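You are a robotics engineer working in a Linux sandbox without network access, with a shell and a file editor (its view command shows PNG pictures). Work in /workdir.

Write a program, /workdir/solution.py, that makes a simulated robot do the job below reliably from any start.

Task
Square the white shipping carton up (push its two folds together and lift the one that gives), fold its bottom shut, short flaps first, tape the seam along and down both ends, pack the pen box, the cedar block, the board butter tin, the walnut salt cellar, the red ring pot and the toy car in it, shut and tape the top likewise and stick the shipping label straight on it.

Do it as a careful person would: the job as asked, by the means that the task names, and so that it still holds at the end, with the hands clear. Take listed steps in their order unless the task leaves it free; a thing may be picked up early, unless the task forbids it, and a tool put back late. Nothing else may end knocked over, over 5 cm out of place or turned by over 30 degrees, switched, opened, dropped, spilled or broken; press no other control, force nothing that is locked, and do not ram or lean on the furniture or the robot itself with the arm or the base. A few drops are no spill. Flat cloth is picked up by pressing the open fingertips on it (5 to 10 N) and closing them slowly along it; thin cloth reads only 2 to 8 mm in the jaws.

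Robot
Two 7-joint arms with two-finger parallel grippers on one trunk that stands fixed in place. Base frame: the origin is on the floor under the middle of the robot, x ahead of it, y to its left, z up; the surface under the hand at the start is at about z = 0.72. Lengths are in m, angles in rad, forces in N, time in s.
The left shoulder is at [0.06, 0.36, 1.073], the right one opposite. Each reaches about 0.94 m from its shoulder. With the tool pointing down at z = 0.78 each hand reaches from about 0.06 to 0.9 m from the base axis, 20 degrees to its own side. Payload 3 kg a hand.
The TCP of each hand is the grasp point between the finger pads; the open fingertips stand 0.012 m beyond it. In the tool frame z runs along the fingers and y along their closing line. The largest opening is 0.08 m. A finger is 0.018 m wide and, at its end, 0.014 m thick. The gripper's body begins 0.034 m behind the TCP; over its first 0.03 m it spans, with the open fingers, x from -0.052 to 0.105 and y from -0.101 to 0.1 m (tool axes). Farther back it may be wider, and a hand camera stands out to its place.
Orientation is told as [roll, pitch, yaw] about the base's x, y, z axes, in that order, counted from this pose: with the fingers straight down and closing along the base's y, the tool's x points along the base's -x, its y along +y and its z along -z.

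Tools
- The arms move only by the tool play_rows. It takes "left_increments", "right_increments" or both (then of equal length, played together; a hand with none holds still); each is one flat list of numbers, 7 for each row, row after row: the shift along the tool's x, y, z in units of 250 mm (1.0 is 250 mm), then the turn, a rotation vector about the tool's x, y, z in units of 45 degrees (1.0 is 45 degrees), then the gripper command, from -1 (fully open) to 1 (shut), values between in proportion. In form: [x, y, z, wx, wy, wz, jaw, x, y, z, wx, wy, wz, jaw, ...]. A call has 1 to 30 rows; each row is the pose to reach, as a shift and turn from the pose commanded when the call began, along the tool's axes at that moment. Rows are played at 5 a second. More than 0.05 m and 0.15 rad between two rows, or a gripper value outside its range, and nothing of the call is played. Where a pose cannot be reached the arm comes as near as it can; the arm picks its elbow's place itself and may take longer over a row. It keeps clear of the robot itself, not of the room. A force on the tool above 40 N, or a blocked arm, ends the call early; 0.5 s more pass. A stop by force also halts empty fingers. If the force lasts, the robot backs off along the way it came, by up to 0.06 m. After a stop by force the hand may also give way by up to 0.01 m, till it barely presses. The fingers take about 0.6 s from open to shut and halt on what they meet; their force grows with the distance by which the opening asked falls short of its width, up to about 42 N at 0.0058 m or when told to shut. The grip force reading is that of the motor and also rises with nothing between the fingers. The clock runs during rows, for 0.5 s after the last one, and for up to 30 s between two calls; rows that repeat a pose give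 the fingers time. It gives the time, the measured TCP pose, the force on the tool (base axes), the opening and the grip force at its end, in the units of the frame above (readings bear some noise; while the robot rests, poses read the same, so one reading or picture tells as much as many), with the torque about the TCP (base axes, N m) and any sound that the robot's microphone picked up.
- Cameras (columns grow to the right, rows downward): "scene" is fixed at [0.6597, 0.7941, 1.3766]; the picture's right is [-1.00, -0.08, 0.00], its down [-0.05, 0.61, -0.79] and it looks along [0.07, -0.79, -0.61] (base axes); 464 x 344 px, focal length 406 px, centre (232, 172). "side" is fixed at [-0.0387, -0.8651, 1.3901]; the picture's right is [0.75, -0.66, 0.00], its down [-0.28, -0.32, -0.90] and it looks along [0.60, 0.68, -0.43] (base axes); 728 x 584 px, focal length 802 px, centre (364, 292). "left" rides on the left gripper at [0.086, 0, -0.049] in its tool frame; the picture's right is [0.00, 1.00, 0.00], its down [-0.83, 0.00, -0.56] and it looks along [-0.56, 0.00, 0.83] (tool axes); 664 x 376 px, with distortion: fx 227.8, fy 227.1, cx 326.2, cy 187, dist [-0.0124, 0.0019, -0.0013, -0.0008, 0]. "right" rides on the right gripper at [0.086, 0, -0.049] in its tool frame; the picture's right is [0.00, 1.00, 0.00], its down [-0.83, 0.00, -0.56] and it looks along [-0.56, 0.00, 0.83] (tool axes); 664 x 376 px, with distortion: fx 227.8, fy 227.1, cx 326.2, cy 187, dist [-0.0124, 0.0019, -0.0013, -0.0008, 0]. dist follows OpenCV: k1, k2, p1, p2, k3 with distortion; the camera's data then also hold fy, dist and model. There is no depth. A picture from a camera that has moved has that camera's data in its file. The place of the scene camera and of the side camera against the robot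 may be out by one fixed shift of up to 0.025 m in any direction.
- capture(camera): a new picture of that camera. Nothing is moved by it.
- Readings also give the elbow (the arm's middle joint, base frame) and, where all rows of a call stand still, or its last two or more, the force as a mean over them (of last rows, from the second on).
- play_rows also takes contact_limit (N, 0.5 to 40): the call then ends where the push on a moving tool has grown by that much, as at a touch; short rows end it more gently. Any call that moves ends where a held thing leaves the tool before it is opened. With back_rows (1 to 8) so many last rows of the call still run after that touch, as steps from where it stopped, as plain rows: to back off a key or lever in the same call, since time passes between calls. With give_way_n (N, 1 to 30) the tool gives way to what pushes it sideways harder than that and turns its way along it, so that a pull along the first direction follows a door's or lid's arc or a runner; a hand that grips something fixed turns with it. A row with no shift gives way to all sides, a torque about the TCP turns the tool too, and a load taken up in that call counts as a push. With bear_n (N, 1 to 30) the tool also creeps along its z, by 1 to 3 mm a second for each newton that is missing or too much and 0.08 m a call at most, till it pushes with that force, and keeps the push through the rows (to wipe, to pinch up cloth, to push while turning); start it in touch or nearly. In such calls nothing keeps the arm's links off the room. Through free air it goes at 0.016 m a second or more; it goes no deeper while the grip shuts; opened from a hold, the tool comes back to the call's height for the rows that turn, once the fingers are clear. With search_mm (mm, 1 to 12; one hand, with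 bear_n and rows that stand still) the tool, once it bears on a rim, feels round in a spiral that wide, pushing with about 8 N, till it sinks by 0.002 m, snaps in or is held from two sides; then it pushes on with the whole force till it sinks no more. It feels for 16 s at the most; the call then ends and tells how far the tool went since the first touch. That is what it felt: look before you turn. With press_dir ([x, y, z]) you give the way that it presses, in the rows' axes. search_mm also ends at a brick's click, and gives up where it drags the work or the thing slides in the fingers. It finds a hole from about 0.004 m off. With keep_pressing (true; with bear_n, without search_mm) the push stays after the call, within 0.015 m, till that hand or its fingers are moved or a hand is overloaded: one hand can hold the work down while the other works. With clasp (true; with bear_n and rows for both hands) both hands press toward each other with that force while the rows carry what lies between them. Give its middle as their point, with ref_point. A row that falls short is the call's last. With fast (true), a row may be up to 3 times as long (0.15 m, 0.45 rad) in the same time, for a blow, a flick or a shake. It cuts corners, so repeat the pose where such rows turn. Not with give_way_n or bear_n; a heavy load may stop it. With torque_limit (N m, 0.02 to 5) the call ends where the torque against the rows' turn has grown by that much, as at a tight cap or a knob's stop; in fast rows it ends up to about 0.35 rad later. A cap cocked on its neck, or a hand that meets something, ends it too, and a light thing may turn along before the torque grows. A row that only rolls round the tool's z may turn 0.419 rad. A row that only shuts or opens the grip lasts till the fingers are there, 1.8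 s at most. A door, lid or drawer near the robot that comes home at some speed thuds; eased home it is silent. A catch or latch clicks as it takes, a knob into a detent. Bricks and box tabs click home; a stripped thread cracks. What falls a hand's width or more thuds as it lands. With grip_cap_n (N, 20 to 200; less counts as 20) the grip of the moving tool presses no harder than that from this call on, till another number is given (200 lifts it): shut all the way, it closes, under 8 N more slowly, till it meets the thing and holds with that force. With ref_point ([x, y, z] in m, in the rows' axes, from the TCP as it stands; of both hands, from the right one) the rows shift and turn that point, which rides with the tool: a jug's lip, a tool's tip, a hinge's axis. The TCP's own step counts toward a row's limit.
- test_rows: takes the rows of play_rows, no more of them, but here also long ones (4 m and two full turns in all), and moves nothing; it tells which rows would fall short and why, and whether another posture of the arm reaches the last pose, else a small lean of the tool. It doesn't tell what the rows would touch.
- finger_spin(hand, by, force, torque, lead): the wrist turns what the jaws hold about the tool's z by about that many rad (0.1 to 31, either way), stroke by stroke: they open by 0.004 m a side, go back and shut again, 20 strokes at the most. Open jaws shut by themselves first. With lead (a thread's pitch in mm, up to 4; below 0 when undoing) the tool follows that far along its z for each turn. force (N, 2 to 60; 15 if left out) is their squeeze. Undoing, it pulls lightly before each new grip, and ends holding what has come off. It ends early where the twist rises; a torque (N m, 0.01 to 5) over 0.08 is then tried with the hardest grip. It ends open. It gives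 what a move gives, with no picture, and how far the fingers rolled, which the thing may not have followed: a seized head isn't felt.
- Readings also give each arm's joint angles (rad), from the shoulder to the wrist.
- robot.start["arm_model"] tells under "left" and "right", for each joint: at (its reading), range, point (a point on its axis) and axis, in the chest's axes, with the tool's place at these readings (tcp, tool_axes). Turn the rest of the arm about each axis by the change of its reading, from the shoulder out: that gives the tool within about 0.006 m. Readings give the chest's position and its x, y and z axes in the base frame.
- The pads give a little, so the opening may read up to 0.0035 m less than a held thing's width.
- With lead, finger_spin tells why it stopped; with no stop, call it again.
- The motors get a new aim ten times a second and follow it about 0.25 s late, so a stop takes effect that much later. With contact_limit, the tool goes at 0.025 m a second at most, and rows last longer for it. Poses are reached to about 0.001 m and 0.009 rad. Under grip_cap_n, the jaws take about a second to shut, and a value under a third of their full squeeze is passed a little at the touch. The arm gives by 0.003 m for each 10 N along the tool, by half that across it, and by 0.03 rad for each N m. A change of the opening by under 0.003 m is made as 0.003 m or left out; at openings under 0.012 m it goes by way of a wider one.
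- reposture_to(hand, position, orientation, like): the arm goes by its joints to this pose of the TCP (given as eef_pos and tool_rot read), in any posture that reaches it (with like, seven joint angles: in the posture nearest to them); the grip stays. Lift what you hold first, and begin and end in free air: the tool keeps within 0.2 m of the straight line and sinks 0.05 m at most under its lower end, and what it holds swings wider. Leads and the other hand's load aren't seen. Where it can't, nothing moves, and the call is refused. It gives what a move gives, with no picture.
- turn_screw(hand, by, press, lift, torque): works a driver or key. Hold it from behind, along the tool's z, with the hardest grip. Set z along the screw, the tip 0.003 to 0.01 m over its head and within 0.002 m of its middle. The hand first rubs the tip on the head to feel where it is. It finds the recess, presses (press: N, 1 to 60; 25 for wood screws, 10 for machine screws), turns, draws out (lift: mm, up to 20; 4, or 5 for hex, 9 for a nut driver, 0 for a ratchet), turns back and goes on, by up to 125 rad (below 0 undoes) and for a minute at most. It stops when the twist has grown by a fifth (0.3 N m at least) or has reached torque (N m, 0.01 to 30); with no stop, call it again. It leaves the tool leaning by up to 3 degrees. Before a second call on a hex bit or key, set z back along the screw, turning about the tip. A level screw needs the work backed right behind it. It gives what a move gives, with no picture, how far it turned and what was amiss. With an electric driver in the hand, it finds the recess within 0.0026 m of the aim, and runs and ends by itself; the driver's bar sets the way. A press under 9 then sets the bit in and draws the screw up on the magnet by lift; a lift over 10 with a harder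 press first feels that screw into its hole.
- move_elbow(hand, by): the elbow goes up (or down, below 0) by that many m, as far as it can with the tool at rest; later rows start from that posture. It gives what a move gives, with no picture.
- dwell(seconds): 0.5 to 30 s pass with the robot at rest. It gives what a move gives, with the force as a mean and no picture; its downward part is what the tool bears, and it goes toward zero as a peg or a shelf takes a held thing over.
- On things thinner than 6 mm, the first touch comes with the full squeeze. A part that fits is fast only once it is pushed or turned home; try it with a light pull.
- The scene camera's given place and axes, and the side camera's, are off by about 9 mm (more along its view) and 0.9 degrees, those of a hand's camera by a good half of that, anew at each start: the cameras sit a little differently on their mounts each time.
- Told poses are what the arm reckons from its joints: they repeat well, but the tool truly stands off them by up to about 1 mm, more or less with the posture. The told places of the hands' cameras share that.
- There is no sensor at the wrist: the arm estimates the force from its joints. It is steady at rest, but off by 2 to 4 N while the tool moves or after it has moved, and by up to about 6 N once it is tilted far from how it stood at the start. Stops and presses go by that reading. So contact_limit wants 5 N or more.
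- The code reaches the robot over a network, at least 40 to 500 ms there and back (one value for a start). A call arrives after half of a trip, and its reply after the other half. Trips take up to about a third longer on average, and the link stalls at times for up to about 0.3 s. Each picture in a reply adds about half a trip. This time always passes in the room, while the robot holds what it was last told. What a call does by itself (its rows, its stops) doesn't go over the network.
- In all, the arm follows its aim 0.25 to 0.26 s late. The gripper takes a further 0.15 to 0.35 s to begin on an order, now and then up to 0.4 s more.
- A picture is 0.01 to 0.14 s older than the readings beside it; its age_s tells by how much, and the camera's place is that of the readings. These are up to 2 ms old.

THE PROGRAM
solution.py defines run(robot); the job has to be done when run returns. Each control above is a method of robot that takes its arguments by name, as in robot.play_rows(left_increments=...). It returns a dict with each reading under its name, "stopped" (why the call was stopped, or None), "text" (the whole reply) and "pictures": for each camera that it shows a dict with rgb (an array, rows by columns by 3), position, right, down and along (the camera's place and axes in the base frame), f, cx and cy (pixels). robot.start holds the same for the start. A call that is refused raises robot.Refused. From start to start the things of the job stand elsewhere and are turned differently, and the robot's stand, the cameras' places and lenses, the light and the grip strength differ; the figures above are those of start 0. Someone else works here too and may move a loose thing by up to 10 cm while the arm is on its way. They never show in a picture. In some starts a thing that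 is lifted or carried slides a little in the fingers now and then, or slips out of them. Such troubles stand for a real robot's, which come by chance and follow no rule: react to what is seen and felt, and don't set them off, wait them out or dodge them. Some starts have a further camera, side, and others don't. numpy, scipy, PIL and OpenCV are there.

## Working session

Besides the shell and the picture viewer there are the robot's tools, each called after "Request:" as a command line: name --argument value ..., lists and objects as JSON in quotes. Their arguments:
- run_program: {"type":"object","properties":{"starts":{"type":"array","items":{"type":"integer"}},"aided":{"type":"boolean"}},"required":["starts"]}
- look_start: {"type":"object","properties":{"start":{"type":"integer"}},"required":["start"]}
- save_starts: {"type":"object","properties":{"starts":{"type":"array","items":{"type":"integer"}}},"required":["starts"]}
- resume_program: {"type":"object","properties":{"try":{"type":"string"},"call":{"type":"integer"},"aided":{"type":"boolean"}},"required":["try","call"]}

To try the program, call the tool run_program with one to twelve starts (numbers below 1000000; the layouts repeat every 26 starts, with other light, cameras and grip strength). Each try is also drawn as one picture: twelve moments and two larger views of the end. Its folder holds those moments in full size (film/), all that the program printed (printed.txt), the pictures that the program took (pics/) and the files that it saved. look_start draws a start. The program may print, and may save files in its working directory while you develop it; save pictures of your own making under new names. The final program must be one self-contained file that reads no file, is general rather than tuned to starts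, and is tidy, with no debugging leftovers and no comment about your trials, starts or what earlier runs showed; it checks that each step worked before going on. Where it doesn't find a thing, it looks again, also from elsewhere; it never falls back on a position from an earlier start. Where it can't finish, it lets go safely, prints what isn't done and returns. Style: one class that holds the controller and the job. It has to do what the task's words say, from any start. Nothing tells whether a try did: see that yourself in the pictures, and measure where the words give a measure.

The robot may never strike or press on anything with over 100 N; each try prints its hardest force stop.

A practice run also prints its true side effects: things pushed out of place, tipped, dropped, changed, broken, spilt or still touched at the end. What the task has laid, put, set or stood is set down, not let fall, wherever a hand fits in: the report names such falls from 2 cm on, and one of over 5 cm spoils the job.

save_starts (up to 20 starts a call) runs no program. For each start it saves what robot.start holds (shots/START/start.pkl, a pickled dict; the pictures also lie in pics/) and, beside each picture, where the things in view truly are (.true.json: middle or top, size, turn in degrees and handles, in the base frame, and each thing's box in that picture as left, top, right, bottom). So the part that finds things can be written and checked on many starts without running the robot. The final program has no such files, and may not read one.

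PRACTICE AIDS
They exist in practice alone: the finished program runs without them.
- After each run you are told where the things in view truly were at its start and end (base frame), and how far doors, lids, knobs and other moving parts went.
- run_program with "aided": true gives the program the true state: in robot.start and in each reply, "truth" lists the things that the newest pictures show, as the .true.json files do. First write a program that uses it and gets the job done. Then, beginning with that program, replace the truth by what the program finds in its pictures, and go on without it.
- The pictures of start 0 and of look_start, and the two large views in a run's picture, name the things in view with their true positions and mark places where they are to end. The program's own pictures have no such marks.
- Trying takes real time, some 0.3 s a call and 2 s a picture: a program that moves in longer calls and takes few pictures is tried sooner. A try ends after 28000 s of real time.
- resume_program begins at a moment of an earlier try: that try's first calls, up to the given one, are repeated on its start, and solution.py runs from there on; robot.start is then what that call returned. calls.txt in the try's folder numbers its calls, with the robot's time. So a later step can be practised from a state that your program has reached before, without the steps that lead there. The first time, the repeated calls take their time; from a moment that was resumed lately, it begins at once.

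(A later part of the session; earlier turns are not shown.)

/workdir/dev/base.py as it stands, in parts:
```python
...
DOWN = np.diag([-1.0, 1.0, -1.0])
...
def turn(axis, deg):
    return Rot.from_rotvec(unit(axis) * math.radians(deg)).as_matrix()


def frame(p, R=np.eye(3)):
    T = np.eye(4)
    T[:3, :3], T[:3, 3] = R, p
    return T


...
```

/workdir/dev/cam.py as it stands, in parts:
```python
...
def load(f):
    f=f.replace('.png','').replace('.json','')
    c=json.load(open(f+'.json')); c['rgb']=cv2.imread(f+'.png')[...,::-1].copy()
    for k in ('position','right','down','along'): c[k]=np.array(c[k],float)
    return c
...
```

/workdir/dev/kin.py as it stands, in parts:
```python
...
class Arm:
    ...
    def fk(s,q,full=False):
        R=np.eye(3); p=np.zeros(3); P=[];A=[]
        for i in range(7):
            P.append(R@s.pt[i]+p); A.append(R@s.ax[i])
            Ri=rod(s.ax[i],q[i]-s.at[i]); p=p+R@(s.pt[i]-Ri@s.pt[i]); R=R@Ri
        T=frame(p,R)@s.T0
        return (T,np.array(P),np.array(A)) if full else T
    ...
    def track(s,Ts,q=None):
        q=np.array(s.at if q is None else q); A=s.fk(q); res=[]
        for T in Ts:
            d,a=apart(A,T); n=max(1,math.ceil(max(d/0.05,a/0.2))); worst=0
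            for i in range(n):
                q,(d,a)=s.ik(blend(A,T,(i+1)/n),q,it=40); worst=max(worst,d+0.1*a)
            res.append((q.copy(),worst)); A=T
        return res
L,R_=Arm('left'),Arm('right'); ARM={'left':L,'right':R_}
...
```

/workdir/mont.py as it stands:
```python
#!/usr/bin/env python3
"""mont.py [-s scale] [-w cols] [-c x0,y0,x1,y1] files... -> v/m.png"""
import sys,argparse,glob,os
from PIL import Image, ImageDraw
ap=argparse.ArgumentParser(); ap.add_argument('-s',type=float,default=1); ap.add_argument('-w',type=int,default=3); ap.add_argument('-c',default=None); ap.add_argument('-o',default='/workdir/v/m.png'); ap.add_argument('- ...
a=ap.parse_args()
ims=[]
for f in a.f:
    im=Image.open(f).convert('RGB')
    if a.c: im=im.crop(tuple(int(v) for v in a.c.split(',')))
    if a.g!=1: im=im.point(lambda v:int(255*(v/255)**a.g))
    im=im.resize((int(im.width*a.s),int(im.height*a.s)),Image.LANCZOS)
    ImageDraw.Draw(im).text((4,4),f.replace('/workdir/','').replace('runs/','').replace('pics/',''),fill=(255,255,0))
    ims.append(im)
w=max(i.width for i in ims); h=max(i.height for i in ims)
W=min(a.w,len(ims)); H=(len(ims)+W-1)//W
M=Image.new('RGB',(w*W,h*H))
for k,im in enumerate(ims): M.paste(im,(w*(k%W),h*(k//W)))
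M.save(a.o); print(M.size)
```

```bash
cd /workdir
cd dev; python3 - <<'E'
from kin import *
np.set_printoptions(precision=2,suppress=True,linewidth=150)
for h,p in [('left',[0.565,0.0,0.733]),('left',[0.575,0.065,0.83]),('right',[0.575,-0.175,0.83])]:
    A=ARM[h]
    for tilt in [40,50,55,60,65,70]:
        (q0,_),(q,w)=A.track([frame([p[0]-0.03,p[1],0.9],turn(Y,-20)@DOWN),frame(p,turn(Y,-tilt)@DOWN)])
        print(h,p,tilt,round(w*1000),q, round(min((q-A.lo).min(),(A.hi-q).min()),2), A.fk(q,True)[1][[3,5]].round(2).tolist())
E
```

```text
left [0.565, 0.0, 0.733] 40 0 [ 1.47  1.11 -0.87  2.09 -0.53 -0.26  1.67] 0.32 [[0.15, 0.06, 1.17], [0.44, 0.09, 0.9]]
left [0.565, 0.0, 0.733] 50 20 [-0.39  1.37  1.07  2.08 -2.55  1.3   2.05] 0.03 [[0.38, 0.41, 1.1], [0.43, 0.08, 0.9]]
left [0.565, 0.0, 0.733] 55 17 [-0.41  1.44  1.08  2.11 -2.68  1.39  2.05] 0.03 [[0.38, 0.42, 1.08], [0.42, 0.08, 0.88]]
left [0.565, 0.0, 0.733] 60 20 [-0.42  1.5   1.07  2.12 -2.81  1.47  2.05] 0.03 [[0.38, 0.42, 1.06], [0.41, 0.08, 0.87]]
left [0.565, 0.0, 0.733] 65 21 [-0.39  1.48  1.04  2.13 -2.83  1.52  2.05] 0.03 [[0.38, 0.42, 1.06], [0.4, 0.08, 0.86]]
left [0.565, 0.0, 0.733] 70 39 [-0.35  1.46  1.    2.13 -2.83  1.58  2.05] 0.03 [[0.38, 0.4, 1.06], [0.39, 0.07, 0.85]]
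left [0.575, 0.065, 0.83] 40 10 [-0.13  0.58  0.66  2.17 -1.96  0.6   2.05] 0.03 [[0.29, 0.34, 1.3], [0.48, 0.14, 1.02]]
left [0.575, 0.065, 0.83] 50 13 [-0.6   1.05  1.17  2.28 -2.37  1.15  2.04] 0.04 [[0.34, 0.46, 1.2], [0.44, 0.14, 0.99]]
left [0.575, 0.065, 0.83] 55 6 [-0.64  1.16  1.2   2.32 -2.52  1.28  2.03] 0.05 [[0.35, 0.48, 1.17], [0.43, 0.14, 0.98]]
left [0.575, 0.065, 0.83] 60 12 [-0.65  1.24  1.2   2.34 -2.65  1.38  2.03] 0.05 [[0.35, 0.49, 1.15], [0.42, 0.14, 0.97]]
left [0.575, 0.065, 0.83] 65 15 [-0.65  1.27  1.18  2.36 -2.77  1.45  2.05] 0.03 [[0.35, 0.49, 1.14], [0.4, 0.14, 0.95]]
left [0.575, 0.065, 0.83] 70 12 [-0.63  1.29  1.15  2.37 -2.83  1.51  2.05] 0.03 [[0.36, 0.48, 1.13], [0.39, 0.14, 0.94]]
right [0.575, -0.175, 0.83] 40 0 [-0.76  0.74  1.05  2.35 -2.21  0.71  2.01] 0.07 [[0.29, -0.48, 1.28], [0.47, -0.25, 1.01]]
right [0.575, -0.175, 0.83] 50 1 [-0.95  1.06  1.21  2.44 -2.52  1.05  1.96] 0.12 [[0.29, -0.55, 1.2], [0.44, -0.26, 0.99]]
right [0.575, -0.175, 0.83] 55 4 [-1.    1.19  1.22  2.48 -2.67  1.17  1.93] 0.14 [[0.29, -0.57, 1.17], [0.42, -0.26, 0.97]]
right [0.575, -0.175, 0.83] 60 3 [-1.01  1.23  1.2   2.5  -2.8   1.24  1.96] 0.06 [[0.29, -0.58, 1.15], [0.41, -0.26, 0.96]]
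right [0.575, -0.175, 0.83] 65 13 [-0.96  1.16  1.16  2.51 -2.83  1.27  2.05] 0.03 [[0.3, -0.56, 1.17], [0.41, -0.25, 0.96]]
right [0.575, -0.175, 0.83] 70 41 [-0.93  1.15  1.12  2.53 -2.83  1.34  2.05] 0.03 [[0.3, -0.56, 1.17], [0.4, -0.25, 0.95]]
```

```bash
cd /workdir; ls; ls dev runs; cat dev/base.py
```

```text
__pycache__
dev
mk.sh
mont.py
pics
runs
shots
solution.py
start0
v
dev:
base.py
cam.py
e1.py
kin.py

runs:
003_start9
004_start6
005_start9
006_start9
007_start9
008_start9
009_start9
010_start9
011_start9
012_start9
013_start9
014_start9
import math
import numpy as np
import cv2
from scipy.spatial.transform import Rotation as Rot

DOWN = np.diag([-1.0, 1.0, -1.0])
X, Y, Z = np.eye(3)
HANDS = ("left", "right")


def unit(v):
    v = np.asarray(v, float)
    return v / np.linalg.norm(v)


def turn(axis, deg):
    return Rot.from_rotvec(unit(axis) * math.radians(deg)).as_matrix()


def frame(p, R=np.eye(3)):
    T = np.eye(4)
    T[:3, :3], T[:3, 3] = R, p
    return T


def aim(z, x=None, y=None):
    z = unit(z)
    if x is not None:
        y = unit(np.cross(z, x))
    else:
        y = unit(np.asarray(y, float) - z * np.dot(y, z))
    return np.column_stack([np.cross(y, z), y, z])


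def blend(A, B, t):
    w = Rot.from_matrix(A[:3, :3].T @ B[:3, :3]).as_rotvec()
    return frame(A[:3, 3] + t * (B[:3, 3] - A[:3, 3]), A[:3, :3] @ Rot.from_rotvec(w * t).as_matrix())


def apart(A, B):
    return np.linalg.norm(A[:3, 3] - B[:3, 3]), Rot.from_matrix(A[:3, :3].T @ B[:3, :3]).magnitude()


class Base:
    def __init__(self, robot):
        self.robot = robot
        self.last = robot.start
        self.cmd = {h: self.pose(h) for h in HANDS}
        self.jaw = {h: self.last[h + "_finger_gap"] for h in HANDS}

    def pose(self, h):
        return frame(self.last[h + "_eef_pos"], Rot.from_euler("xyz", self.last[h + "_tool_rot"]).as_matrix() @ DOWN)

    def force(self, h):
        return np.array(self.last[h + "_wrist_force"])

    def gap(self, h):
        return self.last[h + "_finger_gap"]

    def note(self, r):
        self.last = {**self.last, **r}
        return r

    def play(self, paths, jaws=None, **opts):
        n = max(len(p) for p in paths.values())
        jaws = jaws or {}
        r = None
        for i in range(0, n, 30):
            args, ends = {}, {}
            for h, path in paths.items():
                self.jaw[h] = jaws.get(h, self.jaw[h])
                part = [path[min(k, len(path) - 1)] for k in range(i, min(n, i + 30))]
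                inv = np.linalg.inv(self.cmd[h])
                rows = []
                for T in part:
                    D = inv @ T
                    rows += [*(D[:3, 3] / 0.25), *(Rot.from_matrix(D[:3, :3]).as_rotvec() / (math.pi / 4)),
                             float(np.clip(1 - self.jaw[h] / 0.04, -1, 1))]
                args[h + "_increments"], ends[h] = [float(v) for v in rows], part[-1]
            r = self.note(self.robot.play_rows(**args, **opts))
            head = r["text"].split("time_s")[0].strip()
            tail = [l for l in r["text"].split("\n") if l and not l.startswith(("left", "right", "chest", "time_s", "stops so far", "stopped"))]
            if tail: print("TEXT", tail)
            for h in paths:
                self.cmd[h] = self.pose(h) if r["stopped"] else ends[h]
            if r["stopped"]:
                print("STOP", r["stopped"][:90])
                return r["stopped"]
        return None

    def go(self, step=0.04, twist=0.13, jaws=None, opts={}, **goals):
        goals = {h: g if isinstance(g, list) else [g] for h, g in goals.items()}
        legs = max(len(g) for g in goals.values())
        paths = {h: [] for h in goals}
        at = {h: self.cmd[h] for h in goals}
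        for k in range(legs):
            to = {h: g[min(k, len(g) - 1)] for h, g in goals.items()}
            n = max(1, *(math.ceil(max(d / step, a / twist)) for d, a in (apart(at[h], to[h]) for h in goals)))
            for h in goals:
                paths[h] += [blend(at[h], to[h], (i + 1) / n) for i in range(n)]
            at = to
        return self.play(paths, jaws, **opts)

    def grip(self, opts={}, **jaws):
        return self.play({h: [self.cmd[h]] for h in jaws}, jaws, **opts)

    def shot(self, cam):
        r = self.note(self.robot.capture(camera=cam))
        return r["pictures"][cam]

    def say(self, tag=""):
        s = f"[{self.last['time_s']:.1f}] {tag}"
        for h in HANDS:
            d, a = apart(self.cmd[h], self.pose(h))
            s += f" | {h[0]} p={np.round(self.pose(h)[:3,3],3).tolist()} e={d*1000:.1f}/{a:.3f} F={np.round(self.force(h),1).tolist()} g={self.gap(h):.4f}"
        print(s)

    def things(self):
        return {t["name"].replace("white shipping carton", "C"): t for t in self.last.get("truth", [])}

    def truth(self, *keys):
        out = []
        for n, t in self.things().items():
            if n == "C inside":
                out.append(f"in {t['top']}")
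            elif "now" in t:
                out.append(f"{''.join(w[0] for w in n.split()[1:]) if 'flap' in n else n[2:4]+'W'}={t['now']:.0f}")
            elif n == "C" or any(k in n for k in keys):
                out.append(f"{n} {t['centre']} yaw {t.get('yaw')} tilt {t.get('tilt')}")
        print("   T:", "; ".join(sorted(out)))


def cam_pose(at, look, up):
    """tool pose whose camera stands at `at` and looks at `look`"""
    al = unit(np.array(look) - np.array(at))
    rt = unit(np.cross(al, up)); dn = np.cross(al, rt)
    C = frame(at, np.column_stack([rt, dn, al]))
    Ct = frame([0.086, 0, -0.049], np.column_stack([[0, 1, 0], [-0.8267, 0, -0.5626], [-0.5626, 0, 0.8267]]))
    return C @ np.linalg.inv(Ct)


ROLLER = np.array([-0.1745, -0.0335, 0.0])


def gun_pose(c, psi, beta):
    """tool pose with the roller's centre at c"""
    z = np.array([math.cos(math.radians(psi)), math.sin(math.radians(psi)), 0])
    t = np.cross(Z, z)
    R = aim(z, x=t * math.cos(math.radians(beta)) + Z * math.sin(math.radians(beta)))
    return frame(np.array(c) - R @ ROLLER, R)


def rpy(R):
    return [float(v) for v in Rot.from_matrix(R @ DOWN.T).as_euler("xyz")]


def repose(b, h, T, like=None):
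    kw = dict(like=[float(v) for v in like]) if like is not None else {}
    r = b.note(b.robot.reposture_to(hand=h, position=[float(v) for v in T[:3, 3]], orientation=rpy(T[:3, :3]), **kw))
    b.cmd[h] = b.pose(h) if r["stopped"] else T
    print("repose", h, r["stopped"], b.last[h + "_joint angles"], np.round(apart(T, b.pose(h)), 4))
```

```bash
cd /workdir; cat dev/cam.py; cat dev/kin.py; cat mont.py; cat mk.sh; cat dev/e1.py
```

```text
import json, numpy as np, cv2
def load(f):
    f=f.replace('.png','').replace('.json','')
    c=json.load(open(f+'.json')); c['rgb']=cv2.imread(f+'.png')[...,::-1].copy()
    for k in ('position','right','down','along'): c[k]=np.array(c[k],float)
    return c
def KD(c):
    return np.array([[c['f'],0,c['cx']],[0,c.get('fy',c['f']),c['cy']],[0,0,1.]]),np.array(c.get('dist',[0,0,0,0,0]),float)
def ray(c,u,v):
    K,D=KD(c); x,y=cv2.undistortPoints(np.array([[[u,v]]],float),K,D)[0,0]
    d=c['along']+x*c['right']+y*c['down']; return d/np.linalg.norm(d)
def proj(c,P):
    K,D=KD(c); P=np.atleast_2d(np.array(P,float))-c['position']
    Q=np.stack([P@c['right'],P@c['down'],P@c['along']],1)
    return cv2.projectPoints(Q,np.zeros(3),np.zeros(3),K,D)[0][:,0]
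def onz(c,u,v,z):
    d=ray(c,u,v); return c['position']+d*(z-c['position'][2])/d[2]
def tri(*obs):
    A=np.zeros((3,3)); b=np.zeros(3)
    for c,u,v in obs:
        d=ray(c,u,v); M=np.eye(3)-np.outer(d,d); A+=M; b+=M@c['position']
    P=np.linalg.solve(A,b)
    return P.round(4),[round(float(np.linalg.norm(proj(c,P)[0]-[u,v])),1) for c,u,v in obs]
def ortho(c,o,ex,ey,w,h,res):
    u,v=np.meshgrid(np.arange(int(w/res))*res,np.arange(int(h/res))*res)
    P=np.array(o)+u[...,None]*np.array(ex)+v[...,None]*np.array(ey)
    uv=proj(c,P.reshape(-1,3)).reshape(*u.shape,2).astype(np.float32)
    return cv2.remap(c['rgb'],uv[...,0],uv[...,1],cv2.INTER_CUBIC)
import pickle, numpy as np, math
from scipy.spatial.transform import Rotation as Rot
from base import *
S=pickle.load(open('/workdir/shots/9/start.pkl','rb'))
AM=S['arm_model']; CH=np.array([0,0,1.073])
def rod(a,t):
    K=np.array([[0,-a[2],a[1]],[a[2],0,-a[0]],[-a[1],a[0],0]])
    return np.eye(3)+math.sin(t)*K+(1-math.cos(t))*K@K
class Arm:
    def __init__(s,h):
        m=AM[h]; s.h=h
        s.at=np.array(m['at']); s.lo,s.hi=np.array(m['range']).T
        s.pt=np.array(m['point'])+CH; s.ax=np.array([unit(a) for a in m['axis']])
        s.T0=frame(np.array(m['tcp'])+CH,Rot.from_matrix(np.array(m['tool_axes']).T).as_matrix())
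    def fk(s,q,full=False):
        R=np.eye(3); p=np.zeros(3); P=[];A=[]
        for i in range(7):
            P.append(R@s.pt[i]+p); A.append(R@s.ax[i])
            Ri=rod(s.ax[i],q[i]-s.at[i]); p=p+R@(s.pt[i]-Ri@s.pt[i]); R=R@Ri
        T=frame(p,R)@s.T0
        return (T,np.array(P),np.array(A)) if full else T
    def ik(s,T,q=None,it=150,margin=0.03):
        q=np.array(s.at if q is None else q,float)
        for k in range(it):
            F,P,A=s.fk(q,True)
            e=np.r_[T[:3,3]-F[:3,3],0.3*Rot.from_matrix(T[:3,:3]@F[:3,:3].T).as_rotvec()]
            if np.linalg.norm(e)<3e-4 and k>8: break
            J=np.vstack([np.cross(A,F[:3,3]-P).T,0.3*A.T])
            Ji=J.T@np.linalg.inv(J@J.T+1e-3*np.eye(6)*min(1,np.linalg.norm(e)*10+0.01))
            mid=(s.lo+s.hi)/2; u=(q-mid)/((s.hi-s.lo)/2)
            d=Ji@e+(np.eye(7)-Ji@J)@(-0.15*u**5)*(k<it*0.6)
            d*=min(1,0.25/np.abs(d).max())
            q=np.clip(q+d,s.lo+margin,s.hi-margin)
        F=s.fk(q); return q,apart(F,T)
    def best(s,T,n=12,seed=0):
        r=np.random.default_rng(seed); out=[]
        for k in range(n):
            q,(d,a)=s.ik(T,s.at if k==0 else np.clip(s.at+r.normal(0,0.9,7),s.lo,s.hi))
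            if d<0.002 and a<0.02: out.append((min((q-s.lo).min(),(s.hi-q).min()),q))
        return sorted(out,key=lambda x:np.linalg.norm(x[1]-s.at))
    def track(s,Ts,q=None):
        q=np.array(s.at if q is None else q); A=s.fk(q); res=[]
        for T in Ts:
            d,a=apart(A,T); n=max(1,math.ceil(max(d/0.05,a/0.2))); worst=0
            for i in range(n):
                q,(d,a)=s.ik(blend(A,T,(i+1)/n),q,it=40); worst=max(worst,d+0.1*a)
            res.append((q.copy(),worst)); A=T
        return res
L,R_=Arm('left'),Arm('right'); ARM={'left':L,'right':R_}
if __name__=='__main__':
    print(R_.fk([-0.147, 0.74, -0.12, 1.344, 0.035, 1.255, -0.262]).round(3))
    head=np.array([0.62+0.032,-0.25+0.176,0.95])
    for T in [cam_pose(head+[-0.015,0.02,0.13],head+[-0.01,0,0],-Y),cam_pose(head+[-0.015,0.08,0.10],head+[-0.01,0,0],Y),cam_pose(head+[-0.015,0.08,0.10],head+[-0.01,0,0],-Y)]:
        print(T.round(2), L.track([T]))
#!/usr/bin/env python3
"""mont.py [-s scale] [-w cols] [-c x0,y0,x1,y1] files... -> v/m.png"""
import sys,argparse,glob,os
from PIL import Image, ImageDraw
ap=argparse.ArgumentParser(); ap.add_argument('-s',type=float,default=1); ap.add_argument('-w',type=int,default=3); ap.add_argument('-c',default=None); ap.add_argument('-o',default='/workdir/v/m.png'); ap.add_argument('-g',type=float,default=1.0); ap.add_argument('f',nargs='+')
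a=ap.parse_args()
ims=[]
for f in a.f:
    im=Image.open(f).convert('RGB')
    if a.c: im=im.crop(tuple(int(v) for v in a.c.split(',')))
    if a.g!=1: im=im.point(lambda v:int(255*(v/255)**a.g))
    im=im.resize((int(im.width*a.s),int(im.height*a.s)),Image.LANCZOS)
    ImageDraw.Draw(im).text((4,4),f.replace('/workdir/','').replace('runs/','').replace('pics/',''),fill=(255,255,0))
    ims.append(im)
w=max(i.width for i in ims); h=max(i.height for i in ims)
W=min(a.w,len(ims)); H=(len(ims)+W-1)//W
M=Image.new('RGB',(w*W,h*H))
for k,im in enumerate(ims): M.paste(im,(w*(k%W),h*(k//W)))
M.save(a.o); print(M.size)
#!/bin/bash
cd /workdir; cat "$@" > solution.py; python3 -m py_compile solution.py
def run(robot):
    b = Base(robot)
    RL=turn(Z,-90)@DOWN; RR=turn(Z,90)@DOWN
    def st(t=''):
        b.say(t); b.shot('side'); b.truth()
    R=turn(Y,-78)@DOWN@turn(Z,180)
    b.cmd['left']=frame([0.552,-0.15,0.731],R); b.jaw['left']=0
    b.go(left=[frame([0.552,-0.15,0.737],R),frame([0.552,-0.07,0.736],R),frame([0.552,-0.07,0.7295],R)], right=[frame([0.68,-0.38,0.80],RR),frame([0.68,-0.36,0.752],RR)], step=0.01)
    def P(a,out=0): 
        t=math.radians(a); return frame([0.68,-0.161-0.17*math.cos(t)-0.009-0.0035*min(1,math.sin(t)*1.2)+0.002-out,0.7235+0.17*math.sin(t)+0.001-0.004*(a>90)],RR)
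    b.go(right=P(9.6),step=0.005)
    a0=9.6
    for a in [45,90,12,120,30,145,60]:
        b.play(dict(right=[P(t) for t in np.linspace(a0,a,int(abs(a-a0)/3))[1:]])); a0=a; st(a)
```

View /workdir/start0/pics/000_side.png

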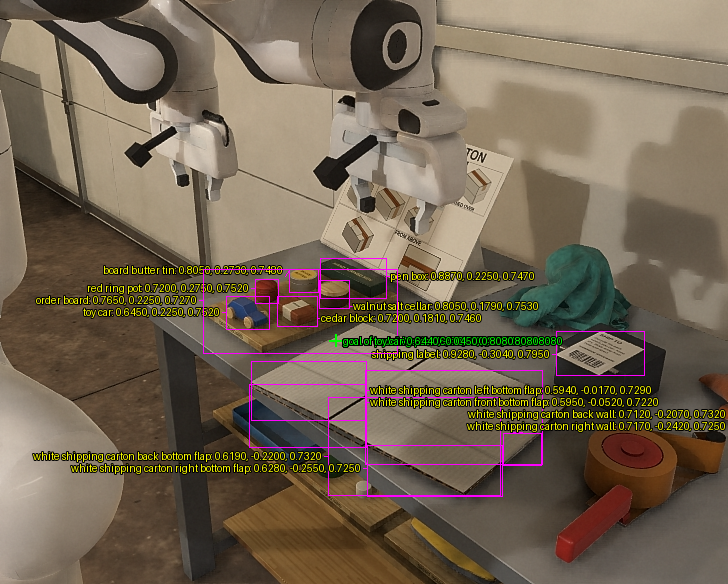

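```bash
cd /workdir; python3 mont.py -w 2 -s 1.3 shots/9/pics/000_scene.png shots/9/pics/000_side.png shots/9/pics/000_left.png shots/9/pics/000_right.png; cat shots/9/pics/000_side.true.json | python3 -c "
import json,sys
d=json.load(sys.stdin)
for t in (d if isinstance(d,list) else d.get('things',d)): print(t)
"; nproc; free -g
```

```text
(1892, 1518)
{'name': 'white shipping carton', 'centre': [0.74, -0.035, 0.722], 'size': [0.24, 0.101, 0.004], 'yaw': -90.0, 'tilt': 0, 'foot_top_z': [0.72, 0.723]}
{'name': 'pen box', 'centre': [0.887, 0.225, 0.747], 'size': [0.15, 0.04, 0.024], 'yaw': -89.0, 'tilt': 0, 'foot_top_z': [0.735, 0.759], 'box': [297, 281, 361, 311]}
{'name': 'white shipping carton inside', 'top': [0.695, -0.035, 0.808], 'size': [0.228, 0.158], 'yaw': -90.0}
{'name': 'cedar block', 'centre': [0.72, 0.181, 0.746], 'size': [0.07, 0.042, 0.022], 'yaw': -93.0, 'tilt': 0, 'foot_top_z': [0.735, 0.757], 'box': [251, 307, 292, 332]}
{'name': 'board butter tin', 'centre': [0.805, 0.273, 0.748], 'size': [0.054, 0.054, 0.026], 'yaw': -90.0, 'tilt': 0, 'foot_top_z': [0.735, 0.761], 'box': [266, 288, 294, 308]}
{'name': 'walnut salt cellar', 'centre': [0.805, 0.179, 0.753], 'size': [0.055, 0.055, 0.037], 'yaw': -90.0, 'tilt': 0, 'foot_top_z': [0.735, 0.772], 'box': [295, 294, 325, 319]}
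{'name': 'red ring pot', 'centre': [0.72, 0.275, 0.752], 'size': [0.042, 0.042, 0.035], 'yaw': -90.0, 'tilt': 0, 'foot_top_z': [0.735, 0.77], 'box': [230, 293, 254, 316]}
{'name': 'toy car', 'centre': [0.645, 0.225, 0.752], 'size': [0.084, 0.041, 0.034], 'yaw': -86.0, 'tilt': 0, 'foot_top_z': [0.735, 0.769], 'box': [199, 305, 243, 335]}
{'name': 'shipping label', 'centre': [0.924, -0.32, 0.795], 'size': [0.076, 0.114, 0.0], 'yaw': -90.0, 'tilt': 0, 'foot_top_z': [0.794, 0.796], 'box': [555, 323, 645, 357]}
{'name': 'white shipping carton back bottom flap', 'centre': [0.646, -0.205, 0.732], 'handles': [[0.611, -0.244, 0.732]], 'moves': 'turns', 'axis': [0.0, -1.0, 0.0], 'pivot': [0.689, -0.205, 0.732], 'now': 0.0, 'shut_open': [90.0, 0.0], 'box': [316, 377, 500, 466]}
{'name': 'white shipping carton right bottom flap', 'centre': [0.65, -0.24, 0.725], 'handles': [[0.615, -0.213, 0.724]], 'moves': 'turns', 'axis': [0.0, 1.0, -0.03], 'pivot': [0.693, -0.24, 0.725], 'now': -0.0, 'shut_open': [90.0, 0.0], 'box': [354, 416, 502, 468]}
{'name': 'white shipping carton back wall', 'centre': [0.74, -0.205, 0.732], 'moves': 'turns', 'axis': [-1.0, 0.0, 0.0], 'pivot': [0.74, -0.325, 0.73], 'now': 178.0, 'shut_open': [90.0, 0.0], 'box': [361, 358, 550, 440]}
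{'name': 'white shipping carton right wall', 'centre': [0.74, -0.24, 0.725], 'moves': 'turns', 'axis': [-1.0, 0.0, 0.0], 'pivot': [0.74, -0.155, 0.723], 'now': 2.0, 'shut_open': [90.0, 0.0], 'box': [502, 414, 548, 441]}
{'name': 'white shipping carton front bottom flap', 'centre': [0.646, -0.035, 0.722], 'handles': [[0.611, 0.004, 0.722]], 'moves': 'turns', 'axis': [0.0, 1.0, 0.0], 'pivot': [0.689, -0.035, 0.722], 'now': 0.0, 'shut_open': [90.0, 0.0], 'box': [246, 364, 355, 419]}
{'name': 'order board', 'centre': [0.765, 0.225, 0.727], 'size': [0.19, 0.31, 0.015], 'yaw': -90.0, 'tilt': 0, 'foot_top_z': [0.72, 0.735], 'box': [177, 293, 372, 356]}
{'name': 'white shipping carton left bottom flap', 'centre': [0.65, 0.0, 0.729], 'handles': [[0.615, -0.027, 0.73]], 'moves': 'turns', 'axis': [0.0, -1.0, 0.03], 'pivot': [0.693, 0.0, 0.729], 'now': 0.0, 'shut_open': [90.0, 0.0], 'box': [248, 348, 362, 394]}
2
               total        used        free      shared  buff/cache   available
Mem:               3           0           3           0           0           3
Swap:              0           0           0
```

View /workdir/v/m.png

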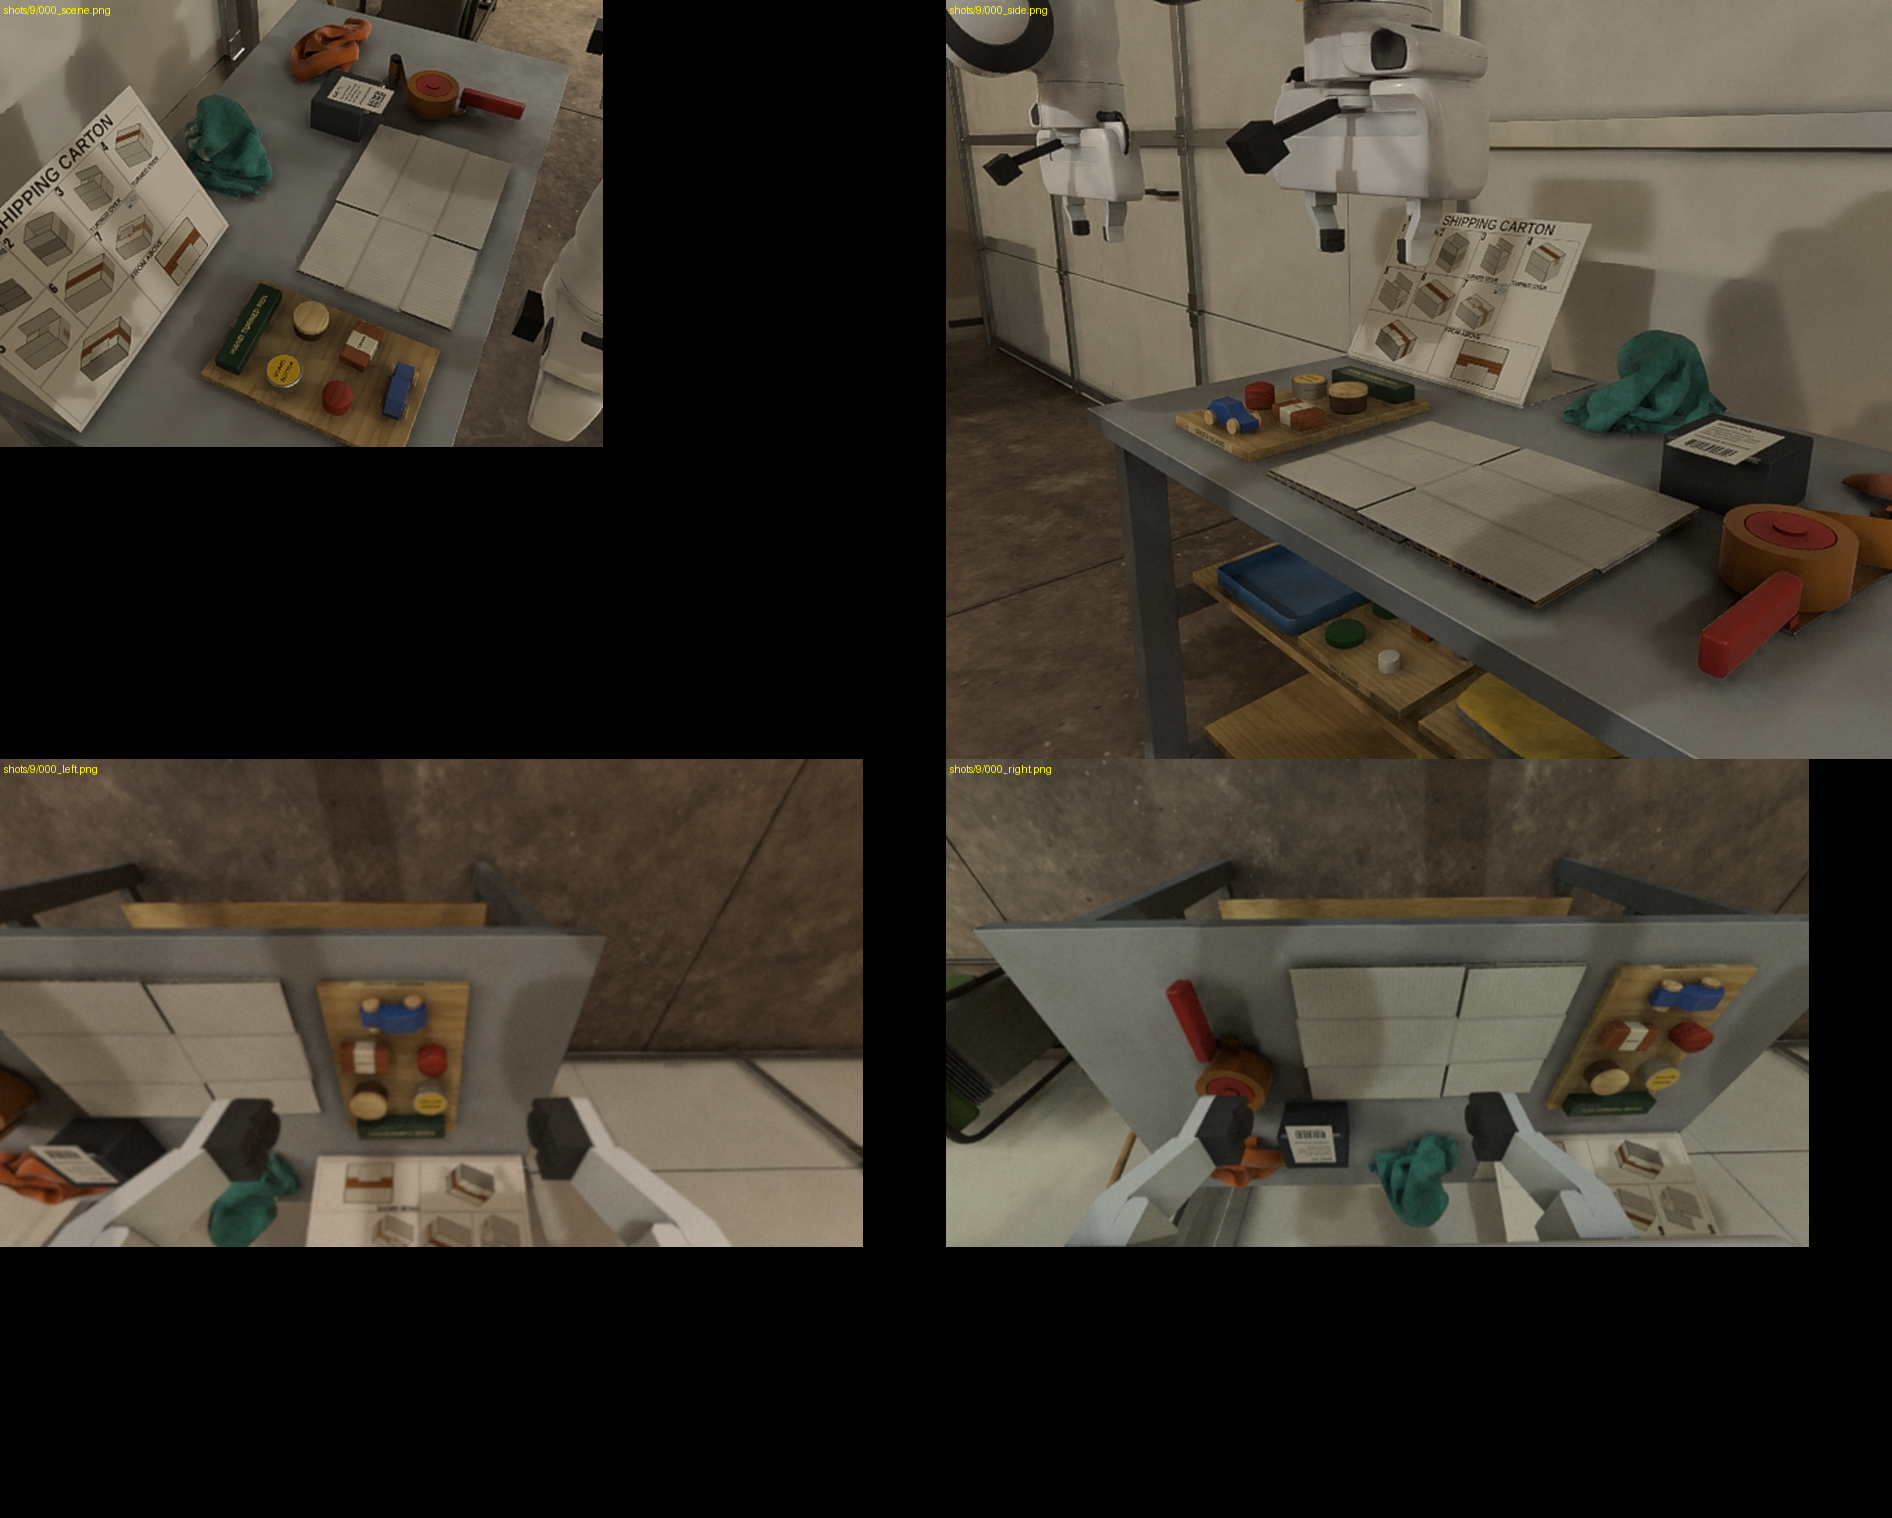

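```bash
cd /workdir; for r in runs/*; do echo $r $(ls $r/pics 2>/dev/null | wc -l) $(wc -l < $r/calls.txt); done; ls v pics; tail -5 runs/014_start9/calls.txt | cut -c1-200; cat runs/014_start9/printed.txt | tail -12
```

```text
runs/003_start9 24 15
runs/004_start6 14 7
runs/005_start9 24 19
runs/006_start9 12 13
runs/007_start9 24 20
runs/008_start9 26 22
runs/009_start9 16 36
runs/010_start9 14 48
runs/011_start9 20 18
runs/012_start9 26 38
runs/013_start9 10 58
runs/014_start9 16 76
pics:

v:
a.png
left.png
m.png
m0.png
m1.png
right.png
scene.png
side.png
72 98.6 s play_rows
73 100.5 s play_rows
74 100.6 s capture
75 106.6 s play_rows
76 106.6 s capture
   T: C [0.683, -0.04, 0.722] yaw -90.0 tilt 0; baW=90; bbf=0; btf=0; fbf=-0; in [0.638, -0.04, 0.808]; rbf=-0; riW=90; rtf=-0
[77.1] 12 | l p=[0.553, -0.071, 0.734] e=5.2/0.008 F=[0.4, -4.1, 12.4] g=0.0000 | r p=[0.679, -0.336, 0.759] e=0.9/0.002 F=[-0.1, 0.2, -2.0] g=0.0501
   T: C [0.683, -0.039, 0.722] yaw -90.0 tilt 0; baW=155; bbf=0; fbf=-0; in [0.638, -0.04, 0.809]; lbf=-0; rbf=-0; riW=25; rtf=-0
[85.5] 120 | l p=[0.553, -0.071, 0.734] e=5.2/0.008 F=[0.5, -4.3, 11.7] g=0.0000 | r p=[0.679, -0.087, 0.867] e=1.5/0.004 F=[0.1, -0.8, 0.3] g=0.0501
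   T: C [0.683, -0.039, 0.722] yaw -90.0 tilt 0; baW=57; bbf=0; btf=0; fbf=-0; in [0.638, -0.04, 0.808]; rbf=-0; riW=123; rtf=-0
[91.9] 30 | l p=[0.553, -0.071, 0.734] e=5.2/0.008 F=[0.6, -4.3, 12.1] g=0.0000 | r p=[0.679, -0.317, 0.81] e=0.7/0.004 F=[-1.3, 0.0, -0.6] g=0.0501
   T: C [0.683, -0.039, 0.722] yaw -90.0 tilt 0; baW=133; bbf=0; fbf=-0; in [0.638, -0.04, 0.809]; lbf=-0; rbf=-0; riW=47; rtf=-0
STOP stopped in row 7 (right hand): the force on the tool passed its limit at 47 N (the reading
[100.5] 145 | l p=[0.554, -0.07, 0.735] e=5.6/0.013 F=[-0.5, -4.1, 5.0] g=0.0000 | r p=[0.685, -0.042, 0.848] e=0.0/0.000 F=[-0.1, -0.1, 2.7] g=0.0499
   T: C [0.687, -0.021, 0.722] yaw -88.0 tilt 0; baW=45; bbf=0; fbf=0; ftf=0; in [0.642, -0.023, 0.809]; rbf=-0; riW=135; rtf=-0
[106.6] 60 | l p=[0.554, -0.071, 0.735] e=5.6/0.011 F=[-1.0, -4.1, 5.7] g=0.0000 | r p=[0.678, -0.257, 0.871] e=2.0/0.013 F=[-0.3, 0.7, -1.5] g=0.0501
   T: C [0.687, -0.021, 0.722] yaw -88.0 tilt 0; baW=100; bbf=0; fbf=-0; in [0.642, -0.023, 0.808]; lbf=-0; rbf=-0; riW=80; rtf=-0
```

```bash
cd /workdir; ls runs/006_start9/pics runs/007_start9/pics runs/008_start9/pics runs/005_start9/pics | grep png | tr '\n' ' '; python3 mont.py -w 3 -s 0.9 runs/008_start9/pics/*.png
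```

```text
000_left.png 000_right.png 000_scene.png 000_side.png 003_right.png 007_right.png 011_left.png 014_left.png 019_left.png 021_left.png 022_side.png 023_scene.png 000_left.png 000_right.png 000_scene.png 000_side.png 010_side.png 013_side.png 000_left.png 000_right.png 000_scene.png 000_side.png 007_side.png 010_side.png 012_side.png 014_side.png 017_side.png 019_side.png 021_side.png 024_side.png 000_left.png 000_right.png 000_scene.png 000_side.png 010_side.png 012_side.png 014_side.png 016_side.png 019_side.png 021_side.png 023_side.png 024_right.png 025_left.png (1965, 2625)
```

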